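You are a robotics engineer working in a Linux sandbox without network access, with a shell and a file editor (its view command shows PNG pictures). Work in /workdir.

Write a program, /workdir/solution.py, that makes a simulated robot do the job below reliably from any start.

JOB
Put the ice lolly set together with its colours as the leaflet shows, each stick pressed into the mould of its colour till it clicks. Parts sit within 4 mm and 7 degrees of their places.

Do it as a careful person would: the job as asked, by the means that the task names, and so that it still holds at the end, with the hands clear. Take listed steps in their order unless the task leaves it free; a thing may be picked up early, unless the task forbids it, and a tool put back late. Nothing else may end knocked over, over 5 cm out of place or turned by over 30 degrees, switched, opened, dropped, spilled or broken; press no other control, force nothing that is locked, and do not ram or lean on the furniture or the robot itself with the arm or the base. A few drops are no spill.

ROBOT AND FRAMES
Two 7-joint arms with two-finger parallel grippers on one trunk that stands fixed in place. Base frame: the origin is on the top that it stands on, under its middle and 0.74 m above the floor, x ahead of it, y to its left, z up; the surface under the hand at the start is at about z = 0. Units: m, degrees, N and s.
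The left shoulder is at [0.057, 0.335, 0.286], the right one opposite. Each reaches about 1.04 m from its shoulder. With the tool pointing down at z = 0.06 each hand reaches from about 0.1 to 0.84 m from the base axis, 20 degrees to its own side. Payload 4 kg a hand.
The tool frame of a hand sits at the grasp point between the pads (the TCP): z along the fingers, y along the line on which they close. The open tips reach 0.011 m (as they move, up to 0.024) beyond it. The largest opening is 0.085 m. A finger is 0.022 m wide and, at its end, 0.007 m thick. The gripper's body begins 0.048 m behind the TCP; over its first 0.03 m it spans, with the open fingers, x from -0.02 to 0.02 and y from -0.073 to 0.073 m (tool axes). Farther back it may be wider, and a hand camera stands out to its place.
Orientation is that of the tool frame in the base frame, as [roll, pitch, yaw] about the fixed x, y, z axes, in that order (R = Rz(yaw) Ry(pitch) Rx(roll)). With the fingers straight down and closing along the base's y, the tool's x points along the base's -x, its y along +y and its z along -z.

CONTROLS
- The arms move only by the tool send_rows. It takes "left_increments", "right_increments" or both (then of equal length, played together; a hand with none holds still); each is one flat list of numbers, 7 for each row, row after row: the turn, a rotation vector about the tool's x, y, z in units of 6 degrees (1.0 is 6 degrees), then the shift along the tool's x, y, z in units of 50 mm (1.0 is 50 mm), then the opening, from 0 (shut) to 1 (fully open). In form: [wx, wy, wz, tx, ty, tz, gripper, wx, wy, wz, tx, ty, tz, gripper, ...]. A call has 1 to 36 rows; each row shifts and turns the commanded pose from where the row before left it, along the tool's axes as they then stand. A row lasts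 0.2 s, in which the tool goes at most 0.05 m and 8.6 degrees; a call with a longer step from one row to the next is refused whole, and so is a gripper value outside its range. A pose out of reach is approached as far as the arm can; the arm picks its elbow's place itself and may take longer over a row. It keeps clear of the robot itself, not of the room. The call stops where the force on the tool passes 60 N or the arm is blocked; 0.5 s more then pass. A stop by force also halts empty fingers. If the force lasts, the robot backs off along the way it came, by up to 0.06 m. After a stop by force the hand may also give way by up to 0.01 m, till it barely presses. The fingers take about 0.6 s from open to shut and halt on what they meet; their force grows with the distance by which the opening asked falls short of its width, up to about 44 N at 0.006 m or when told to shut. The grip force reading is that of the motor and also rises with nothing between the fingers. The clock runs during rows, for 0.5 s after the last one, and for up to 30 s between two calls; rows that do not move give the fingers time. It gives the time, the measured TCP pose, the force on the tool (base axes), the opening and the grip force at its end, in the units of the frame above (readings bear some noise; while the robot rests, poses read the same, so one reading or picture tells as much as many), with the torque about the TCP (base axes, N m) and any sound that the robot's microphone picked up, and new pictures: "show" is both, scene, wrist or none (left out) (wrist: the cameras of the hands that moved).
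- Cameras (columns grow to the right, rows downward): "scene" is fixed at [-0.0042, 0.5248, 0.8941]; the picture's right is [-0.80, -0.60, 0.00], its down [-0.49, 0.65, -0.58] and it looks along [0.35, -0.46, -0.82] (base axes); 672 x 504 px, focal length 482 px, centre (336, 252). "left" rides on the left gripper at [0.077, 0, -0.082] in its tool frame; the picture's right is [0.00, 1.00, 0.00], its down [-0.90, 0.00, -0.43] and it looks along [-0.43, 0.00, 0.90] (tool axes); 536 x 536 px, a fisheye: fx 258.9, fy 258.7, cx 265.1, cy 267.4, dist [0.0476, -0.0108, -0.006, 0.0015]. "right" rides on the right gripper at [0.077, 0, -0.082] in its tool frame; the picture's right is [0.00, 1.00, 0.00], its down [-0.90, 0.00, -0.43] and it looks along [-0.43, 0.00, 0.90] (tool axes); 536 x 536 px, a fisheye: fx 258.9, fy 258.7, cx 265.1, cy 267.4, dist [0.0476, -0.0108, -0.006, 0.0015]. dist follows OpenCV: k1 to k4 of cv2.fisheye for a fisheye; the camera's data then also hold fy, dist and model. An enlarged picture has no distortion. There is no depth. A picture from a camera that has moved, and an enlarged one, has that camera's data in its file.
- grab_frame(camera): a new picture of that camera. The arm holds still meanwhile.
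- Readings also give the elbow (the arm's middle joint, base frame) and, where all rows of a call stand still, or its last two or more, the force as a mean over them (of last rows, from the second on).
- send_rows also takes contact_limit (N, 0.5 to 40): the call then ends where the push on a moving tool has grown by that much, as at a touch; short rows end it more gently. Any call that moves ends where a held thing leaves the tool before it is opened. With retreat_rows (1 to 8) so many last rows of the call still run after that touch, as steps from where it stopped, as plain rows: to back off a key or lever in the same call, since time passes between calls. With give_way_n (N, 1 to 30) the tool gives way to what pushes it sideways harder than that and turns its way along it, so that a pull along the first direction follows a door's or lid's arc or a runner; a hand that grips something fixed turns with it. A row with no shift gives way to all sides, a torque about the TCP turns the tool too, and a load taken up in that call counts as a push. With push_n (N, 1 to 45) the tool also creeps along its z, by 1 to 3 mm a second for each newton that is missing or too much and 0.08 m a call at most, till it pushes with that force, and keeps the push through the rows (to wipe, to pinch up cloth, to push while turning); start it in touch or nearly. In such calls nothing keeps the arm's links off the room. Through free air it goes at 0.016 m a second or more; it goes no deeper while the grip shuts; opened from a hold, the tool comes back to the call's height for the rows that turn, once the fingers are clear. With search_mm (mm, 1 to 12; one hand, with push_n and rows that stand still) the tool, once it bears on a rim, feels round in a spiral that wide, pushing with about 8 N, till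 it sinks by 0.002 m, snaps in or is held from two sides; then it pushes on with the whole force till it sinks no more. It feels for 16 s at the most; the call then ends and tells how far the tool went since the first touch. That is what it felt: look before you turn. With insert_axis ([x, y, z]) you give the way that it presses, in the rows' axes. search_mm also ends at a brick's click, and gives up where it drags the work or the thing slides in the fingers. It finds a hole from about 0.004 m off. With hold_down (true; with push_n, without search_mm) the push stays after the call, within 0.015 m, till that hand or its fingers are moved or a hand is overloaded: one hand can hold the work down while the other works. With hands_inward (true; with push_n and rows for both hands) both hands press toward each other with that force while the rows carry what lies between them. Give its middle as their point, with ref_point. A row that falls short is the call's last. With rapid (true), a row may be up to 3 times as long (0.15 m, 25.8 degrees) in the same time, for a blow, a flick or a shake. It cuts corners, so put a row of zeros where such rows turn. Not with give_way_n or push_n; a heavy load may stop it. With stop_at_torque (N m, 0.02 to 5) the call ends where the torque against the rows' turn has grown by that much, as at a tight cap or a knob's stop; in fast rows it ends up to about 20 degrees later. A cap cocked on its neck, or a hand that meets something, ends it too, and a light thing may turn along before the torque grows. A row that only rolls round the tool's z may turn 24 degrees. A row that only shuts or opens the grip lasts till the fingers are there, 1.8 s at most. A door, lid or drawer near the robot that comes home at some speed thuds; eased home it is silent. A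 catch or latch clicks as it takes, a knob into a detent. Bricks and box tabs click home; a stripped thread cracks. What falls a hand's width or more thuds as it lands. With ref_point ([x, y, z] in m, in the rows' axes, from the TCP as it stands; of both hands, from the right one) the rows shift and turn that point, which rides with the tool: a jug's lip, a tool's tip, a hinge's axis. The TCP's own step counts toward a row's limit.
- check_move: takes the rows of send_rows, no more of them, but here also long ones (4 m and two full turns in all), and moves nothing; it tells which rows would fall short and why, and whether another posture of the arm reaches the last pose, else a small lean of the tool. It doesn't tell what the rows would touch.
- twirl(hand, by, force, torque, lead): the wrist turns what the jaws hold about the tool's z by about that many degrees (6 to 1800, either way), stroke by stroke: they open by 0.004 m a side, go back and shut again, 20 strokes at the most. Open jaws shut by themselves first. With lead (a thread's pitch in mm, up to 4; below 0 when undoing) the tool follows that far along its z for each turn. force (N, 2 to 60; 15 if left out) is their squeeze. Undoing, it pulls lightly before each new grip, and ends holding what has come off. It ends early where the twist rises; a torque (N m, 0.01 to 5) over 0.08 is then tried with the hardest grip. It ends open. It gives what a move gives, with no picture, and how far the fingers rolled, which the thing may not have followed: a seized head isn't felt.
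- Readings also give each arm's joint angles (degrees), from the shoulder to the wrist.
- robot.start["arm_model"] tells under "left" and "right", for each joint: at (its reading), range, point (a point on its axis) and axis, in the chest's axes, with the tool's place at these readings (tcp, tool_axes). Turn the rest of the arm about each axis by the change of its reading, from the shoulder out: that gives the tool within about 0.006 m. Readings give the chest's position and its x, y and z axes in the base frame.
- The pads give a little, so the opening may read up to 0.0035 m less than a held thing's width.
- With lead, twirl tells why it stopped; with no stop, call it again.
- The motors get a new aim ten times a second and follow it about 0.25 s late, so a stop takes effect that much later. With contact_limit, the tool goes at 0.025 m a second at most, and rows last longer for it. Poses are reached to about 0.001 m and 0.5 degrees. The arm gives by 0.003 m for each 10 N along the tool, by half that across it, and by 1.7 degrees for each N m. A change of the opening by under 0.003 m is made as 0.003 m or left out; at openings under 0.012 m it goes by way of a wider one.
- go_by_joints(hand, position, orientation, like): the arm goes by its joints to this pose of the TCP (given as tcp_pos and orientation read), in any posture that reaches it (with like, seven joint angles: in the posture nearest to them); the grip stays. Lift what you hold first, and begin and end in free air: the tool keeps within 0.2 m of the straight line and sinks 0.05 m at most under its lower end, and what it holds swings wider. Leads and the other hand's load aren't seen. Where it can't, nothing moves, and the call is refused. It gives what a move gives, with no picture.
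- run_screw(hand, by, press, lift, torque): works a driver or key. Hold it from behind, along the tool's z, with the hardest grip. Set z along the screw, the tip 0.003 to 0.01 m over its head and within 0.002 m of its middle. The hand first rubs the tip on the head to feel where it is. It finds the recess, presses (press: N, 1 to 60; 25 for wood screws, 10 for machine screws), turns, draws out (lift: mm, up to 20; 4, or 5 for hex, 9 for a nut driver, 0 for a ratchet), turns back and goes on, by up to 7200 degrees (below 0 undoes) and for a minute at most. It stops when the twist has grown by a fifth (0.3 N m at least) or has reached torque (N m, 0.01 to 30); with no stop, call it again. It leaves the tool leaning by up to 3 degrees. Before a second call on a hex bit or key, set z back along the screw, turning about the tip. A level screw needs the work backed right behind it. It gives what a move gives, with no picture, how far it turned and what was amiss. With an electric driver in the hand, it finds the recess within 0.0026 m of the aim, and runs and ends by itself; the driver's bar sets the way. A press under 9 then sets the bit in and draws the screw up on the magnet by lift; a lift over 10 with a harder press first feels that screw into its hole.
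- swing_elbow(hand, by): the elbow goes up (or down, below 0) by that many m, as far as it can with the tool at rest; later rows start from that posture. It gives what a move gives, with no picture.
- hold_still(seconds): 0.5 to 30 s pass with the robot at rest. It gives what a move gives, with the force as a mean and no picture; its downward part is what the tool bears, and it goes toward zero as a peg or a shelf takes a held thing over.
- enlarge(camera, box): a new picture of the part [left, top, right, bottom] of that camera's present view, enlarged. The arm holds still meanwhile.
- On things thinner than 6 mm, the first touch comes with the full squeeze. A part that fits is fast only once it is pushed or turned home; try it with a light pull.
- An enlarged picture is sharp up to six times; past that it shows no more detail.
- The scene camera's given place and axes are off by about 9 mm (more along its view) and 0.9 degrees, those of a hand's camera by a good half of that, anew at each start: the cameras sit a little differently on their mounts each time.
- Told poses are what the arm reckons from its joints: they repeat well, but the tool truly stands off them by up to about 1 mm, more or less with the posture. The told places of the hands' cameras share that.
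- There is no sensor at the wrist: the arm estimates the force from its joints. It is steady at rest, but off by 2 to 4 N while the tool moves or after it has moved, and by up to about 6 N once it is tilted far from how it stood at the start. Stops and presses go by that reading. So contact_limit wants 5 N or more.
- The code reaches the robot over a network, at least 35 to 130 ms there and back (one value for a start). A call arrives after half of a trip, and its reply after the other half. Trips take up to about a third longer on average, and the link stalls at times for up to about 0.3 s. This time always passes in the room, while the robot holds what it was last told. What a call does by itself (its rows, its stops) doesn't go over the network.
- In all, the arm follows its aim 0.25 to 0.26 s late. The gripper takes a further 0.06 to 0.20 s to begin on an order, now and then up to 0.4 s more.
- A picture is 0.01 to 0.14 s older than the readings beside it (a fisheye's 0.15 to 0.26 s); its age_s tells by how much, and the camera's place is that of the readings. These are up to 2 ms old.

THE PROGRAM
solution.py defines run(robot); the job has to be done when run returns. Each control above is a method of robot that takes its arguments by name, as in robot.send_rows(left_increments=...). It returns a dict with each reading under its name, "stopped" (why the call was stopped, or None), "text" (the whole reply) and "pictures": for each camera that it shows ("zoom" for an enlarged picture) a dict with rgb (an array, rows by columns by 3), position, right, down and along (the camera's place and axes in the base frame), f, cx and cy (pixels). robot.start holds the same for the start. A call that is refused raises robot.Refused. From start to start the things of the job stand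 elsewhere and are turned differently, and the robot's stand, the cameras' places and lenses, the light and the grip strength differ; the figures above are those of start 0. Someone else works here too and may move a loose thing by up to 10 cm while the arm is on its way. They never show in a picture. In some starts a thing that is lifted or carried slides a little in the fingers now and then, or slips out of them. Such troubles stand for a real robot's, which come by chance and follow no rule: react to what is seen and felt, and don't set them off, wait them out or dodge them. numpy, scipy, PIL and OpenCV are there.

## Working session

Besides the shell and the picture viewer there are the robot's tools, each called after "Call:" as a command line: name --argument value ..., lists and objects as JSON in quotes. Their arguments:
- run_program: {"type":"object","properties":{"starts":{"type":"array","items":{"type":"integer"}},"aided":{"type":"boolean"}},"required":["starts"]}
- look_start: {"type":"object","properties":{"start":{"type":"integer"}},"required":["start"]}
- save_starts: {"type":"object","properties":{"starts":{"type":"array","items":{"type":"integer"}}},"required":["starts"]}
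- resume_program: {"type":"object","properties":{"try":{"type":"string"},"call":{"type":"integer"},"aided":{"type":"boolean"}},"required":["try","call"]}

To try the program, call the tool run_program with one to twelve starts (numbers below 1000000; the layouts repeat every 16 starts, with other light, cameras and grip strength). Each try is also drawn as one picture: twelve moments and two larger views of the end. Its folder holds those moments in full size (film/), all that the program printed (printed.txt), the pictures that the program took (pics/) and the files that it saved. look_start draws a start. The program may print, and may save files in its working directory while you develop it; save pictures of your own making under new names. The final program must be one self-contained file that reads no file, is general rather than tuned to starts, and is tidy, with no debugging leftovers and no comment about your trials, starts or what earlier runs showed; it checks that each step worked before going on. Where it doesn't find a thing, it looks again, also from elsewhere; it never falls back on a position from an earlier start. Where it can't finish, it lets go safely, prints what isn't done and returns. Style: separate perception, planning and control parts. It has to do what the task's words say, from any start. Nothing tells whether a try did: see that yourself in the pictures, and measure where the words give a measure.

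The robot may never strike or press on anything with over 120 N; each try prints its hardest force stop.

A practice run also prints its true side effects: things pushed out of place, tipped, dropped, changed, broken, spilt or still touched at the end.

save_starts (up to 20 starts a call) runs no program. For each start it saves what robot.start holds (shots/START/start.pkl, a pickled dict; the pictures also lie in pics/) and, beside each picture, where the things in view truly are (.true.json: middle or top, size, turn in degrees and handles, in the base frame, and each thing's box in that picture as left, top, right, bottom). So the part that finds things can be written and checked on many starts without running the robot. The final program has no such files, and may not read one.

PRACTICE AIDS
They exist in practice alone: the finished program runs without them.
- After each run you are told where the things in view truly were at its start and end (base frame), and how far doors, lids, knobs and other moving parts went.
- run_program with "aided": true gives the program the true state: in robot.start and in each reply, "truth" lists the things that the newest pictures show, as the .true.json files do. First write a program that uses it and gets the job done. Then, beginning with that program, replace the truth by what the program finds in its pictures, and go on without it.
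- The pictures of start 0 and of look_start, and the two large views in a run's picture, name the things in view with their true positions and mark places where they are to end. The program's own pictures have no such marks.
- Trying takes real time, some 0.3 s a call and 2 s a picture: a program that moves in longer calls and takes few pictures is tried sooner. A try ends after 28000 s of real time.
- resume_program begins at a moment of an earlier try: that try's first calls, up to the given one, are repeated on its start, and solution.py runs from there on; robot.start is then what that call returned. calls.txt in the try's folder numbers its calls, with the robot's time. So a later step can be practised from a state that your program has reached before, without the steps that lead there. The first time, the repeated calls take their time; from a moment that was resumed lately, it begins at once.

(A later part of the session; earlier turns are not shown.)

View /workdir/view/a.png

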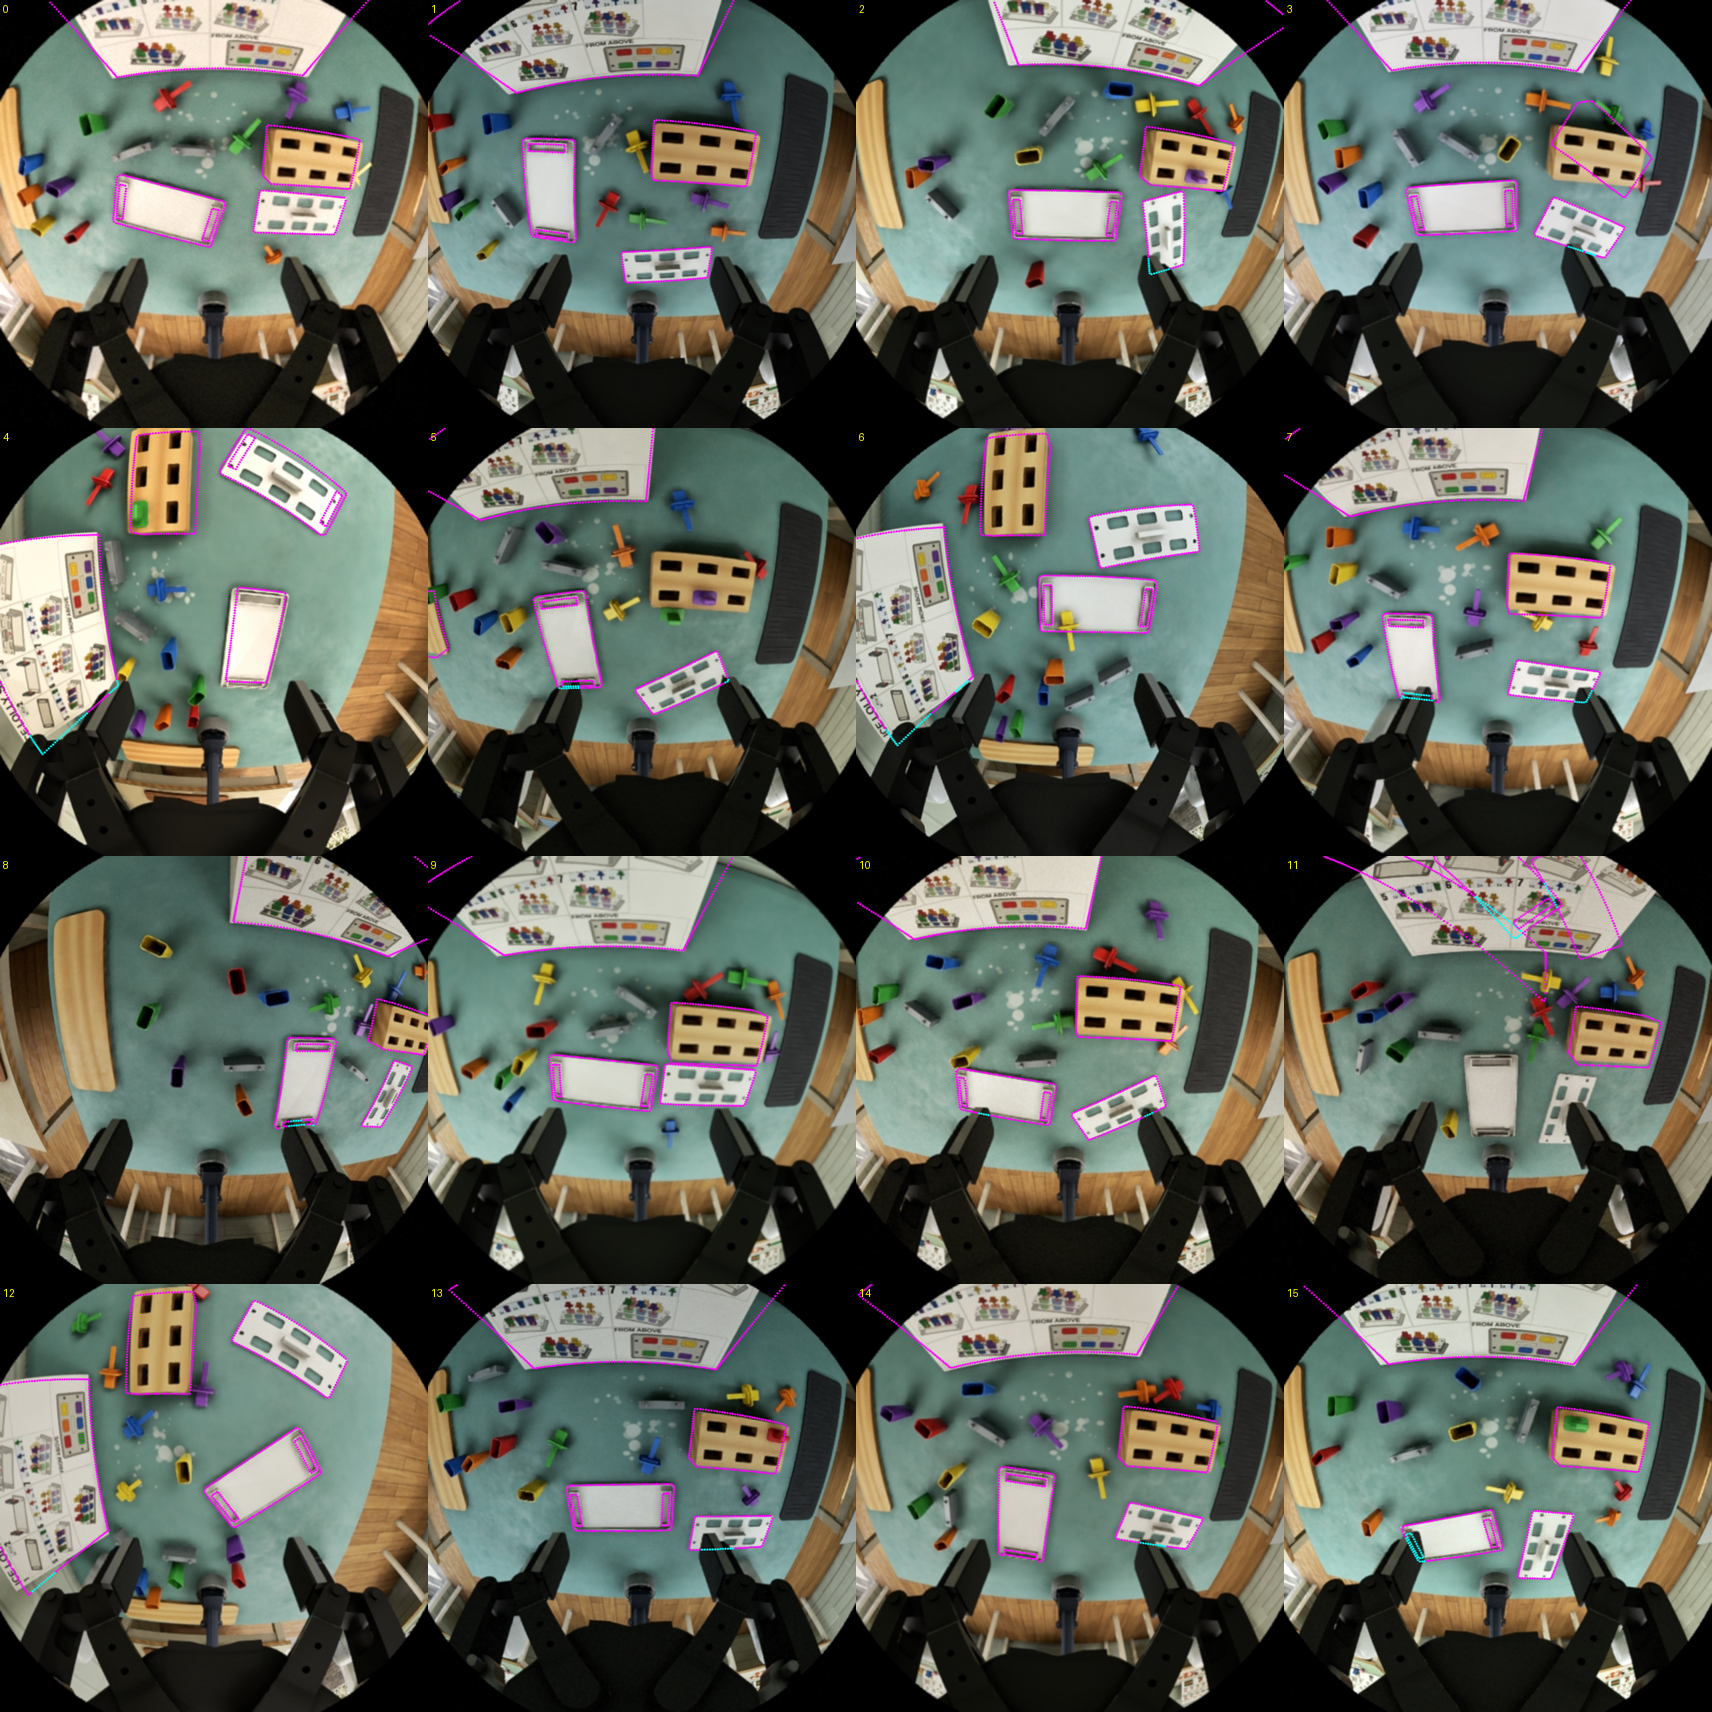

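```bash
cd /workdir; cat src/p1_geometry.py src/p2_models.py
```

```text
"""Puts the ice lolly set together as its leaflet shows.

Perception fits models of the parts to the hand cameras' pictures, planning picks hands, grips
and paths that clear everything that was seen, control drives the arms, and the job ties them
together: it looks before each grip and each fitting, and checks each step before the next.
Lengths are in metres, angles in degrees, poses are 4 x 4 matrices in the base frame.
"""
import functools
import itertools
import math
from collections import namedtuple

import cv2
import numpy as np
from scipy.spatial.transform import Rotation

# ======================================================================================
# Geometry
# ======================================================================================


def moved(x=0.0, y=0.0, z=0.0):
    pose = np.eye(4)
    pose[:3, 3] = x, y, z
    return pose


def turned(axis, degrees):
    pose = np.eye(4)
    i, j = {'x': (1, 2), 'y': (2, 0), 'z': (0, 1)}[axis]
    cos, sin = math.cos(math.radians(degrees)), math.sin(math.radians(degrees))
    pose[i, i], pose[i, j], pose[j, i], pose[j, j] = cos, -sin, sin, cos
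    return pose


def twist(step):
    """The pose of a shift (first three numbers) and a rotation vector in radians (last three)."""
    pose = moved(*step[:3])
    pose[:3, :3] = cv2.Rodrigues(np.array(step[3:], float))[0]
    return pose


def framed(position, z_axis, y_axis):
    """The pose at a position with the given z axis, and its y axis nearest to the given one."""
    z_axis = unit(np.array(z_axis, float))
    y_axis = unit(y_axis - z_axis * np.dot(y_axis, z_axis))
    pose = moved(*position)
    pose[:3, :3] = np.column_stack([np.cross(y_axis, z_axis), y_axis, z_axis])
    return pose


def inverse(pose):
    return np.linalg.inv(pose)


def apply(pose, points):
    return np.asarray(points) @ pose[:3, :3].T + pose[:3, 3]


def length(vectors):
    return np.linalg.norm(vectors, axis=-1)


def unit(vectors):
    return vectors / np.maximum(length(vectors), 1e-12)[..., None]


def wrapped(degrees):
    return (degrees + 180.0) % 360.0 - 180.0


def heading(pose):
    return math.degrees(math.atan2(pose[1, 0], pose[0, 0]))


def rotation_vector(pose):
    return Rotation.from_matrix(pose[:3, :3]).as_rotvec()


def difference(first, second):
    """The distance and the angle between two poses."""
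    step = inverse(first) @ second
    return length(step[:3, 3]), math.degrees(length(rotation_vector(step)))


def angle_between(first, second):
    return np.degrees(np.arccos(np.clip((unit(first) * unit(second)).sum(-1), -1.0, 1.0)))


UP = np.array([0.0, 0.0, 1.0])
HALF_TURN = turned('z', 180)
POINTING_DOWN = turned('y', 180)
CORNERS = np.array(list(itertools.product((-1.0, 1.0), repeat=3)))


class Boxes:
    """A set of oriented boxes."""

    def __init__(self, poses=(), halves=()):
        self.poses = np.reshape(poses, (-1, 4, 4))
        self.halves = np.reshape(halves, (-1, 3))

    def __add__(self, other):
        return Boxes(np.concatenate([self.poses, other.poses]),
                     np.concatenate([self.halves, other.halves]))

    def placed(self, pose):
        return Boxes(pose @ self.poses, self.halves)

    def corners(self):
        return [apply(pose, CORNERS * half) for pose, half in zip(self.poses, self.halves)]

    def distances(self, points):
        """The distance of each point to each box."""
        local = np.einsum('...kj,kji->...ki', points[..., None, :] - self.poses[:, :3, 3],
                          self.poses[:, :3, :3], optimize=True)
        return length(np.maximum(np.abs(local) - self.halves, 0.0))

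    def lowest(self, poses):
        """The height of the lowest corner, with the boxes carried to each of the poses."""
        rows = np.einsum('mj,nji->mni', poses[:, 2], self.poses)
        return (rows[..., 3] - (np.abs(rows[..., :3]) * self.halves).sum(-1)).min(1)

    def clearance(self, poses, others, enough=0.03):
        """The least gap to the other boxes (at most `enough`), when carried to each pose."""
        gaps = np.full(len(poses), enough)
        if not len(others.poses):
            return gaps
        carried = poses[:, None] @ self.poses
        rough = others.distances(carried[..., :3, 3]) - length(self.halves)[:, None]
        at, mine, theirs = np.nonzero(rough < enough)
        np.minimum.at(gaps, at, separation(carried[at, mine], self.halves[mine],
                                           others.poses[theirs], others.halves[theirs]))
        return gaps


def box(xs, ys, zs):
    """One box between the given bounds."""
    bounds = np.array([xs, ys, zs], float)
    return Boxes(moved(*bounds.mean(1)), np.abs(bounds[:, 1] - bounds[:, 0]) / 2)


def separation(poses_a, a, poses_b, b):
    """The gaps between pairs of boxes along their best separating axis; negative in overlap."""
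    rot = np.einsum('pji,pjk->pik', poses_a[:, :3, :3], poses_b[:, :3, :3])
    way = np.einsum('pji,pj->pi', poses_a[:, :3, :3], poses_b[:, :3, 3] - poses_a[:, :3, 3])
    mag = np.abs(rot)
    faces_a = np.abs(way) - a - np.einsum('pik,pk->pi', mag, b)
    faces_b = np.abs(np.einsum('pik,pi->pk', rot, way)) - b - np.einsum('pik,pi->pk', mag, a)
    nxt, prv = [1, 2, 0], [2, 0, 1]
    edges = (np.abs(way[:, prv, None] * rot[:, nxt] - way[:, nxt, None] * rot[:, prv])
             - a[:, nxt, None] * mag[:, prv] - a[:, prv, None] * mag[:, nxt]
             - b[:, None, nxt] * mag[:, :, prv] - b[:, None, prv] * mag[:, :, nxt])
    sine = np.sqrt(np.maximum(1.0 - rot ** 2, 1e-9))
    edges = np.where(sine > 0.05, edges / sine, -1.0).reshape(-1, 9)
    return np.concatenate([faces_a, faces_b, edges], axis=1).max(1)




# ======================================================================================
# Models of the parts and of the robot
# ======================================================================================

# Where a part can be pinched: the middle of the pads, the line on which they close, the width
# there, how far the finger tips may pass that middle, and how much less it is liked.
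Pinch = namedtuple('Pinch', 'point axis width depths penalty')
X_AXIS, Y_AXIS, Z_AXIS = np.eye(3)


def ring(size_x, size_y, radius, z, x=0.0, y=0.0):
    """The outline of a level rounded rectangle, anticlockwise."""
    angles = np.radians(np.add.outer([0, 90, 180, 270], [0, 30, 60, 90]))
    sides = np.array([[1, 1], [-1, 1], [-1, -1], [1, -1]])
    centres = sides * [size_x / 2 - radius, size_y / 2 - radius] + [x, y]
    flat = centres[:, None] + radius * np.stack([np.cos(angles), np.sin(angles)], axis=-1)
    return np.column_stack([flat.reshape(-1, 2), np.full(16, z)])


def slab(size_x, size_y, radius, bottom, top, x=0.0, y=0.0):
    return np.vstack([ring(size_x, size_y, radius, z, x, y) for z in (bottom, top)])


def bounding(hulls):
    return sum((box(*np.column_stack([hull.min(0), hull.max(0)])) for hull in hulls), Boxes())


class Kind:
    """The shape of a part: convex hulls, the rims of its openings, and how it can lie."""

    def __init__(self, name, hulls, core, cell, *, boxes=None, rims=(), rests=(np.eye(4),),
                 pinches=(), backing=Boxes()):
        self.name, self.hulls, self.rims, self.pinches = name, hulls, rims, pinches
        self.core, self.cell = np.array(core), cell
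        self.solid = boxes or bounding(hulls)
        self.boxes = self.solid + backing
        self.points = np.vstack(hulls)
        self.radius = length(self.points - self.core).max()
        self.rests = [moved(z=-apply(rest, self.points)[:, 2].min()) @ rest for rest in rests]


END_X, PEG_Y, FLOOR_Z, END_HEIGHT = 0.112, 0.03, 0.005, 0.045
MOULD_X, MOULD_Y, MOULD_HEIGHT = 0.066, 0.033, 0.08

BASE = Kind(
    'base', [slab(.262, .128, .007, 0, .010)]
    + [slab(.0232, .0972, .0003, FLOOR_Z, .015, x) for x in (-END_X, END_X)], (0, 0, .005), .008,
    rims=[ring(.0172, .0912, .0003, .015, x) for x in (-END_X, END_X)])

END = Kind(
    'end', [slab(.016, .09, .0005, 0, END_HEIGHT)]
    + [np.vstack([slab(.008, .008, .004, END_HEIGHT, .053, 0, y),
                  ring(.0055, .0055, .00275, .056, 0, y)]) for y in (-PEG_Y, PEG_Y)],
    (0, 0, .03), .004, rests=[np.eye(4), turned('y', 90), turned('x', 90)],
    pinches=[Pinch((0, 0, .033), X_AXIS, .016, [.011], 0)]
    + [Pinch((0, y, .033), X_AXIS, .016, [.011], 1.5) for y in (-.03, .03)]
    + [Pinch((0, y, .0225), Z_AXIS, END_HEIGHT, [.005], 1) for y in (-.011, .011)])

RACK = Kind(
    'rack', [slab(.246, .112, .0055, 0, .004), slab(.07, .012, .002, .004, .027)],
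    (0, 0, .004), .006,
    boxes=sum((box((-.123, .123), ys, (0, .004))
               for ys in ((-.056, -.0455), (-.0205, .0205), (.0455, .056))), Boxes())
    + sum((box(xs, (-.056, .056), (0, .004)) for xs in
           ((-.123, -.0885), (-.0435, -.0225), (.0225, .0435), (.0885, .123))), Boxes())
    + box((-.035, .035), (-.006, .006), (0, .027)),
    pinches=[Pinch((0, 0, .018), Y_AXIS, .012, [.010], 0)])

MOULD = Kind(
    'mould', [np.vstack([ring(.038, .018, .006, 0), ring(.046, .026, .007, MOULD_HEIGHT)])],
    (0, 0, .06), .004, rims=[ring(.042, .022, .005, MOULD_HEIGHT)],
    boxes=box((-.023, .023), (-.013, .013), (.04, .08)) + box((-.021, .021), (-.011, .011), (0, .04)),
    rests=[np.eye(4), turned('x', 87), turned('y', 87), turned('x', 180)],
    pinches=[Pinch((0, 0, .069), Y_AXIS, .0255, [.008], 0),
             Pinch((0, 0, .069), X_AXIS, .0455, [.008], .5),
             Pinch((0, 0, .018), Y_AXIS, .021, [.008], 1),
             Pinch((0, 0, .018), X_AXIS, .041, [.007], 1)])

STICK = Kind(
    'stick', [np.vstack([slab(.026, .012, .0037, .004, .0335), ring(.022, .008, .002, .036)]),
              slab(.05, .03, .007, 0, .004), slab(.039, .019, .006, -.005, .001),
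              slab(.011, .004, .001, -.056, 0)], (0, 0, .012), .004,
    rests=[turned('x', 106), turned('x', 77), turned('y', 110), turned('y', 71), np.eye(4),
           turned('x', 180)],
    pinches=[Pinch((0, 0, .020), Y_AXIS, .012, [.012], 0),
             Pinch((0, 0, .022), X_AXIS, .026, [.010], 1),
             Pinch((0, 0, -.036), X_AXIS, .011, [.009, .004], 0),
             Pinch((0, 0, -.036), Y_AXIS, .004, [.009, .004], 1),
             Pinch((0, 0, -.003), X_AXIS, .05, [.008], 1.5)])

BLOCK = Kind('draining block', [slab(.2, .115, .004, 0, .062)], (0, 0, .05), .008)

# The leaflet's frame: at the middle of its lower edge, x to the reader's right, y away from them.
# It is a tent card with its back to the wall.
LEAFLET_WIDTH, LEAFLET_LENGTH, LEAFLET_LEAN = 0.40, 0.283, turned('x', -19)
LEAFLET_FACE = box((-LEAFLET_WIDTH / 2, LEAFLET_WIDTH / 2), (0, .002), (0, LEAFLET_LENGTH))
LEAFLET = Kind(
    'leaflet', LEAFLET_FACE.placed(LEAFLET_LEAN).corners(), apply(LEAFLET_LEAN, (0, 0, .04)), .016,
    boxes=LEAFLET_FACE.placed(LEAFLET_LEAN),
    backing=box((-.2, .2), (0, .1), (0, LEAFLET_LENGTH)).placed(LEAFLET_LEAN)
    + box((-.2, .2), (.09, .2), (0, .2)) + box((-2, 2), (.21, 1), (0, 2)))

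# The arms' columns and the mast between them.
STAND = (box((.01, .11), (.28, .38), (0, .33)) + box((.01, .11), (-.38, -.28), (0, .33))
         + box((-.13, .05), (-.05, .05), (0, .16))
         + box((-.025, .025), (-.025, .025), (0, 1.2)).placed(moved(-.08, 0, .14) @ turned('y', -7)))
CAMERA_PLACE = np.array([0.077, 0.0, -0.082])
WIDEST = 0.085


def finger_reach(width):
    """How far the finger tips stand beyond the TCP at an opening."""
    return math.sqrt(.05715 ** 2 - (width / 2 - .0049) ** 2) - .0329


def gripper(width):
    """The hand with its cameras, in the tool frame."""
    tip, half = finger_reach(width), width / 2
    finger = (box((-.011, .011), (half, half + .007), (tip - .038, tip))
              + box((-.011, .011), (half + .005, half + .013), (tip - .038, tip - .006))
              + box((-.016, .016), (half, half + .033), (tip - .058, tip - .038))
              + box((-.019, .019), (.01, .062 + .14 * width), (-.1, tip - .056)))
    return (finger + finger.placed(HALF_TURN) + box((-.02, .02), (-.042, .042), (-.1, -.048))
            + box((-.043, .043), (-.043, .043), (-.17, -.1))
            + box((.04, .1), (-.016, .016), (-.118, -.08))
            + box((-.056, -.03), (-.02, .02), (-.12, -.083))
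            + box((0, .082), (-.046, .046), (-.168, -.14)))


class Thing:
    """A thing in the room: its pose is None until it has been found."""

    def __init__(self, kind, colour, name=None):
        self.kind, self.colour, self.name = kind, colour, name or f'{colour} {kind.name}'
        self.pose = None

    def boxes(self):
        return Boxes() if self.pose is None else self.kind.boxes.placed(self.pose)


def boxes_of(things):
    return sum((thing.boxes() for thing in things), Boxes())


class Trouble(Exception):
    """A step that did not work out."""
```

```bash
cd /workdir; cat src/p3_perception.py
```

```text
# ======================================================================================
# Perception
# ======================================================================================

COLOURS = ('red', 'orange', 'yellow', 'green', 'blue', 'purple')
LABELS = ('table', 'dark', 'grey', 'white', 'wood') + COLOURS
TABLE_RGB = np.array([85.0, 115.0, 108.0])
# For each label: its hues and its least strength, once the picture is balanced on the table top.
HUES = {'table': (150, 230, .045), 'wood': (38, 85, .09), 'red': (-15, 38, .15),
        'orange': (38, 63, .30), 'yellow': (68, 115, .19), 'green': (115, 166, .16),
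        'blue': (222, 280, .15), 'purple': (280, 345, .10)}
# What else a surface of each colour may look like, in shade or in glare.
LOOKALIKES = {'white': {'grey': .5}, 'grey': {'white': .1}, 'wood': {'orange': .6, 'yellow': .3},
              'red': {'orange': .1}, 'orange': {'red': .3, 'wood': .2, 'yellow': .1},
              'yellow': {'orange': .2, 'wood': .3}}
OTHER_THING = -0.4


def labelled(image):
    """The label of each pixel."""
    hue, saturation, value = cv2.split(cv2.cvtColor(image / 255, cv2.COLOR_RGB2HSV))
    table = (hue > 130) & (hue < 205) & (saturation > .12) & (saturation < .55) & (value > .15)
    if table.sum() > 2000:
        image = image * (TABLE_RGB / np.median(image[table], axis=0)).astype(np.float32)
    red, green, blue = cv2.split(image)
    total = red + green + blue + 15
    a, b = (red - green) / total, ((red + green) / 2 - blue) / total
    hue, strength = np.degrees(np.arctan2(b, a)), np.hypot(a, b)
    labels = np.where(total > 480, LABELS.index('white'), LABELS.index('grey')).astype(np.uint8)
    for name, (first, last, least) in HUES.items():
        labels[((hue - first) % 360 < last - first) & (strength > least)] = LABELS.index(name)
    labels[(total < 75) | (total < 130) & (labels <= LABELS.index('grey'))] = LABELS.index('dark')
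    return labels


def likeness(colour):
    """How much each label speaks for a colour, from -1 to 1."""
    known = {'table': -1.0, 'dark': 0.0, **LOOKALIKES.get(colour, {}), colour: 1.0}
    return np.array([known.get(label, OTHER_THING) for label in LABELS], np.float32)


class Slack:
    """How far a camera truly is from its told place, in its own axes."""

    def __init__(self, metres, degrees):
        self.spread = np.repeat([metres, math.radians(degrees)], 3)
        self.shift = np.zeros(6)


class View:
    """One picture, with its camera and with the robot's own parts that may be in the way."""

    def __init__(self, picture, mount, blockers):
        self.told = framed(picture['position'], picture['along'], np.array(picture['down']))
        self.focus = np.array([picture['f'], picture.get('fy', picture['f'])])
        self.centre = np.array([picture['cx'], picture['cy']]) - 0.5
        self.distortion = picture.get('dist')
        self.mount, self.sway, self.blockers = mount, Slack(.001, .15), blockers
        self.image = cv2.GaussianBlur(picture['rgb'].astype(np.float32), (0, 0), 0.7)
        self.labels = labelled(self.image)

    @property
    def pose(self):
        return self.told @ twist(self.mount.shift + self.sway.shift)

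    def pixels(self, points):
        local = apply(inverse(self.pose), points)
        off_axis = np.maximum(length(local[..., :2]), 1e-9)
        angle = np.minimum(np.arctan2(off_axis, local[..., 2]), 1.5)
        if self.distortion is None:
            radius = np.tan(angle)
        else:
            radius = angle * np.polyval([*self.distortion[::-1], 1.0], angle ** 2)
        return local[..., :2] * (radius / off_axis)[..., None] * self.focus + self.centre

    def framing(self, pixels, border=0):
        return ((pixels > border) & (pixels < np.array(self.labels.shape[::-1]) - 1 - border)).all(-1)

    def labels_at(self, points):
        pixels = self.pixels(points)
        inside = self.framing(pixels)
        columns, rows = np.rint(pixels * inside[:, None]).astype(int).T
        return np.where(inside, self.labels[rows, columns], LABELS.index('dark'))

    def hidden(self, points, others):
        """Which points lie behind the robot or behind the other boxes."""
        boxes = self.blockers + others
        axes, eye = boxes.poses[:, :3, :3], self.pose[:3, 3]
        start = np.einsum('kj,kji->ki', eye - boxes.poses[:, :3, 3], axes)
        rays = np.einsum('nj,kji->nki', points - eye, axes, optimize=True) + 1e-12
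        middle, half = -start / rays, boxes.halves / np.abs(rays)
        enter, leave = (middle - half).max(-1), (middle + half).min(-1)
        short = 1 - .006 / length(points - eye)[:, None]
        return ((enter > 0) & (enter < leave) & (enter < short)).any(1)


def evidence(views, colour, points):
    """How much the views agree that there is that colour at the points, from -1 to 1."""
    votes, weights = 0.0, 1e-9
    for view in views:
        labels = view.labels_at(points)
        weight = np.where(labels == LABELS.index('dark'), .15, 1.0) / length(points - view.pose[:3, 3]) ** 2
        votes, weights = votes + weight * likeness(colour)[labels], weights + weight
    return votes / weights


@functools.cache
def probes(kind, rest):
    """Points in a resting part and points beside it, relative to its core."""
    pose = kind.rests[rest]
    solid, random = kind.solid.placed(pose), np.random.default_rng(0)
    faces = solid.halves.prod(1) / solid.halves.min(1)
    chosen = random.choice(len(faces), 300, p=faces / faces.sum())
    local = random.uniform(-1, 1, (300, 3)) * np.maximum(solid.halves[chosen] - .002, 0)
    inner = np.einsum('nij,nj->ni', solid.poses[chosen, :3, :3], local) + solid.poses[chosen, :3, 3]
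    ways = np.column_stack([unit(random.normal(size=(3000, 2))), np.zeros(3000)])
    outer = np.tile(inner, (10, 1)) + ways * random.uniform(1, 5, (3000, 1)) * kind.cell
    plumb = outer[:, None] * [1, 1, 0] + np.linspace(0, inner[:, 2].max(), 30)[:, None] * UP
    gaps = solid.distances(plumb).min((1, 2))
    outer = outer[(gaps > kind.cell) & (gaps < 3 * kind.cell)]
    core = apply(pose, kind.core)
    return inner[:90] - core, outer[:90] - core


class Volume:
    """Evidence for a colour on a grid of cells, worked out only where it is asked for."""

    def __init__(self, views, colour, cell, centre, radius, taken):
        self.views, self.colour, self.cell, self.taken = views, colour, cell, taken
        self.half = int(radius / cell) + 2
        self.shape = (2 * self.half + 1, 2 * self.half + 1, int(min(80 * cell, .45) / cell))
        self.strides = np.array([self.shape[1] * self.shape[2], self.shape[2], 1])
        self.corner = np.array([centre[0] - self.half * cell, centre[1] - self.half * cell, -cell])
        self.values = np.full(math.prod(self.shape), np.nan, np.float32)

    def steps(self, offsets):
        return np.rint(offsets / self.cell).astype(int) @ self.strides

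    def points(self, cells):
        return self.corner + np.stack(np.unravel_index(cells, self.shape), axis=-1) * self.cell

    def __getitem__(self, cells):
        new = np.unique(cells[np.isnan(self.values[cells])])
        if len(new):
            points = self.points(new)
            values = evidence(self.views, self.colour, points)
            likely = np.flatnonzero(values > 0)
            for chunk in np.array_split(likely, len(likely) // 5000 + 1):
                gaps = self.taken.distances(points[chunk]).min(1, initial=1.0)
                values[chunk[gaps < .8 * self.cell]] = OTHER_THING
            self.values[new] = values
        return self.values[cells]


def guesses(views, thing, centre, radius, taken, levels=(0.0,)):
    """Resting poses within a radius at which the thing's colour fills its shape, best first."""
    kind = thing.kind
    volume = Volume(views, thing.colour, kind.cell, centre, radius + kind.radius + 6 * kind.cell, taken)
    span = np.arange(-radius, radius, kind.cell)
    floor = np.stack(np.meshgrid(span + centre[0], span + centre[1], [0.0]), axis=-1).reshape(-1, 3)
    floor = floor[length(floor[:, :2] - centre[:2]) < radius]
    found = []
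    for (number, rest), level in itertools.product(enumerate(kind.rests), levels):
        core = apply(rest, kind.core)
        anchors = volume.steps(floor + (core[2] + level) * UP - volume.corner)
        strength = volume[anchors]
        anchors = anchors[np.argsort(-strength)[:min((strength > .2).sum(), 4000)]]
        if not len(anchors):
            continue
        inner, outer = probes(kind, number)
        yaws = np.arange(0, 360, min(12.0, math.degrees(1.2 * kind.cell / kind.radius)))
        scores = np.array([
            volume[anchors[:, None] + volume.steps(apply(turned('z', yaw), inner))].mean(1)
            - .6 * volume[anchors[:, None] + volume.steps(apply(turned('z', yaw), outer))].mean(1)
            for yaw in yaws])
        places = volume.points(anchors)
        for _ in range(3):
            at_yaw, at_place = np.unravel_index(scores.argmax(), scores.shape)
            pose = moved(*places[at_place, :2], level) @ turned('z', yaws[at_yaw]) @ moved(*-core[:2]) @ rest
            found.append((scores[at_yaw, at_place] - .03 * min(number, 2), pose))
            scores[np.ix_(np.abs(wrapped(yaws - yaws[at_yaw])) < 35,
                          length(places - places[at_place]) < kind.radius)] = -2
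    found.sort(key=lambda guess: -guess[0])
    return [pose for score, pose in found if score > max(.35, found[0][0] - .35)]


def outline(view, kind, pose, spacing):
    """Points along the edges that a part shows in a view, and the edges' directions."""
    eye = view.pose[:3, 3]
    facing = inverse(framed(eye, apply(pose, kind.points.mean(0)) - eye, view.pose[:3, 1]))

    def flat(points):
        local = apply(facing, points)
        return local[:, :2] / np.maximum(local[:, 2:], .01)

    def along(loop):
        edges = np.roll(loop, -1, axis=0) - loop
        shown = np.radians(angle_between(loop - eye, loop + edges - eye)) * view.focus[0]
        marks = np.arange(spacing / 2, shown.sum(), spacing)
        edge = np.searchsorted(np.cumsum(shown), marks)
        share = 1 - (np.cumsum(shown)[edge] - marks) / shown[edge]
        return np.hstack([loop[edge] + share[:, None] * edges[edge], unit(edges[edge])])

    hulls = [apply(pose, hull) for hull in kind.hulls]
    loops = [hull[cv2.convexHull(flat(hull).astype(np.float32), returnPoints=False)[:, 0]]
             for hull in hulls]
    samples = []
    for loop in loops:
        found = along(loop)
        for other in (flat(other) for other in loops if other is not loop):
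            inward = unit(np.roll(other, -1, axis=0) - other)[:, ::-1] * [-1, 1]
            depth = flat(found[:, :3]) @ inward.T - (other * inward).sum(1)
            found = found[depth.min(1) < -1.0 / view.focus[0]]
        samples.append(found)
    for rim in (apply(pose, rim) for rim in kind.rims):
        if angle_between(eye - rim.mean(0), pose[:3, 2]) < 60:
            samples.append(along(rim))
    return np.hsplit(np.vstack(samples), 2)


def edge_offsets(view, colour, pixels, normals, reach):
    """How far along each normal the likeliest edge of a colour lies; NaN where there is none."""
    steps = np.arange(-reach - 2, reach + 2.1, .5)
    grid = (pixels[:, None] + normals[:, None] * steps[:, None]).astype(np.float32)
    shades = cv2.remap(view.image, grid, None, cv2.INTER_CUBIC)
    own = cv2.remap(likeness(colour)[view.labels], grid, None, cv2.INTER_LINEAR)
    slope = length(shades[:, 2:] - shades[:, :-2])
    before, here, after = slope[:, 2:-4], slope[:, 3:-3], slope[:, 4:-2]
    inside, outside = own[:, :-8], own[:, 8:]
    merit = np.sqrt(here) * (1 + np.clip(inside - outside, 0, 2)) * (1.1 + inside)
    merit *= (here >= before) & (here >= after) & (here > 3)
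    merit *= np.exp(-.5 * (steps[4:-4] / (.7 * reach)) ** 2)
    best = np.arange(len(pixels)), merit.argmax(1)
    bend = np.minimum(before[best] - 2 * here[best] + after[best], -1e-6)
    offsets = steps[4:-4][best[1]] + .25 * np.clip((before[best] - after[best]) / bend, -2, 2)
    return np.where(merit[best] > 0, offsets, np.nan)


# How far a part may be from where it is expected: along and about the axes that come with it.
RESTING = np.array([.03, .03, .0001, *np.radians([.03, .03, 20])])
LOOSE = np.array([.03, .03, .01, *np.radians([10, 10, 20])])
PINCHED = np.array([.003, .0002, .003, *np.radians([.3, 4, .3])])


class Fit:
    """A thing's pose while and after its edges are matched with views."""

    def __init__(self, thing, pose, views, others, spread=RESTING, axes=np.eye(4)):
        self.thing, self.views, self.others, self.spread = thing, views, others, spread
        self.pivot = moved(*apply(pose, thing.kind.core))
        self.pivot[:3, :3] = axes[:3, :3]
        self.from_pivot = inverse(self.pivot) @ pose
        self.shift = np.zeros(6)
        self.misses = np.zeros(0)

    @property
    def pose(self):
        return self.pivot @ twist(self.shift) @ self.from_pivot

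    def match(self, view, reach):
        """The offsets to the view's edges, and how they change with the thing and the camera."""
        points, ways = outline(view, self.thing.kind, self.pose, max(3.0, reach / 2))
        shown = view.framing(view.pixels(points), 6) & ~view.hidden(points, self.others)
        shown &= angle_between(points - view.pose[:3, 3], view.pose[:3, 2]) < 60
        points, ways = points[shown], ways[shown]
        if not len(points):
            return np.zeros(0), np.zeros((0, 6)), np.zeros((0, 6))
        pixels = view.pixels(points)
        gradients = (view.pixels(points[:, None] + 1e-5 * np.eye(3)) - pixels[:, None]) / 1e-5
        normals = unit(np.einsum('ni,nij->nj', ways, gradients))[:, ::-1] * [1, -1]
        pull = np.einsum('nij,nj->ni', gradients, normals)

        def leverage(frame):
            return np.hstack([pull @ frame[:3, :3], np.cross(points - frame[:3, 3], pull) @ frame[:3, :3]])

        return (edge_offsets(view, self.thing.colour, pixels, normals, reach),
                leverage(self.pivot @ moved(*self.shift[:3])), -leverage(view.pose))

    def quality(self):
        """From 0 to 1: the share of edges that match times the share of the body in its colour."""
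        kind = self.thing.kind
        inner = apply(self.pose @ inverse(kind.rests[0]), probes(kind, 0)[0] + apply(kind.rests[0], kind.core))
        labels = np.concatenate([view.labels_at(inner)[~view.hidden(inner, self.others)]
                                 for view in self.views])
        labels = labels[labels != LABELS.index('dark')]
        if len(self.misses) < 20 or len(labels) < 10:
            return 0.0
        return np.mean(np.abs(self.misses) < 1.2) * np.mean(likeness(self.thing.colour)[labels] > 0)


def adjust(fits, reaches=(10, 6, 4, 3, 2), slacks=()):
    """Moves the fits, and the given slacks of the cameras with them, until the edges match."""
    free = [*fits, *slacks]
    spread = np.concatenate([item.spread for item in free])
    for reach in reaches:
        offsets, rows = [], []
        for fit in fits:
            matches = [fit.match(view, reach) for view in fit.views]
            fit.misses = np.concatenate([match[0] for match in matches])
            offsets.append(fit.misses)
            for view, (_, by_thing, by_camera) in zip(fit.views, matches):
                parts = {fit: by_thing, view.mount: by_camera, view.sway: by_camera}
                rows.append(np.hstack([parts.get(item, 0 * by_thing) for item in free]))
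        offsets, rows = np.concatenate(offsets), np.vstack(rows) * spread
        offsets, rows = offsets[~np.isnan(offsets)], rows[~np.isnan(offsets)]
        so_far = np.concatenate([item.shift for item in free]) / spread
        step, noise = np.zeros(len(spread)), max(1.0, reach / 2)
        for scale in (1.5, 1, .7, .5, .5):
            weighted = rows.T / (noise ** 2 + ((offsets - rows @ step) / scale) ** 2)
            step = np.linalg.solve(weighted @ rows + np.eye(len(step)), weighted @ offsets - so_far)
        for item, shift in zip(free, ((so_far + step) * spread).reshape(-1, 6)):
            item.shift = shift


class Scene:
    """The things on the table, each where it was last seen."""

    GOOD = 0.5

    def __init__(self):
        self.leaflet = Thing(LEAFLET, 'white', 'leaflet')
        self.block = Thing(BLOCK, 'wood', 'draining block')
        self.base, self.rack = Thing(BASE, 'white', 'base'), Thing(RACK, 'white', 'rack')
        self.ends = [Thing(END, 'grey', f'{which} end') for which in ('first', 'second')]
        self.moulds = {colour: Thing(MOULD, colour) for colour in COLOURS}
        self.sticks = {colour: Thing(STICK, colour) for colour in COLOURS}
        self.parts = [self.base, self.rack, *self.moulds.values(), *self.sticks.values(), *self.ends]
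        self.things = [self.leaflet, self.block, *self.parts]

    def others(self, thing):
        return boxes_of(other for other in self.things if other is not thing)

    def fitted(self, thing, pose, views, spread=RESTING, reaches=(10, 6, 4, 3, 2), axes=np.eye(4)):
        fit = Fit(thing, pose, views, self.others(thing), spread, axes)
        adjust([fit], reaches)
        return fit

    def best_fit(self, thing, views, centre, radius, levels=(0.0,)):
        """The best match for a thing within a radius, lying flat or else leaning; or None."""
        taken = STAND + self.others(thing)
        poses = guesses(views, thing, centre, radius, taken, levels)[:6]
        coarse = (20, 14, 10, 6, 4, 3) if thing.kind.cell > .005 else (6, 4, 3, 2)
        fits = [self.fitted(thing, pose, views, RESTING, coarse) for pose in poses]
        if thing.kind.cell < .005:
            fits += [self.fitted(thing, pose, views, LOOSE, (8, 6, *coarse)) for pose in poses]
        return max(fits, key=lambda fit: fit.quality - .04 * (fit.spread is LOOSE), default=None)

    def calibrate(self, views):
        """Works out how the cameras sit on the hands, from the large things seen from all sides."""
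        large = [thing for thing in (self.base, self.rack, *self.moulds.values()) if thing.pose is not None]
        fits = [Fit(thing, thing.pose, views, self.others(thing)) for thing in large]
        if fits:
            adjust(fits, (14, 10, 6, 4, 3, 2), [*{view.mount for view in views}, *(view.sway for view in views)])
        for fit in fits:
            fit.thing.pose = fit.pose
```

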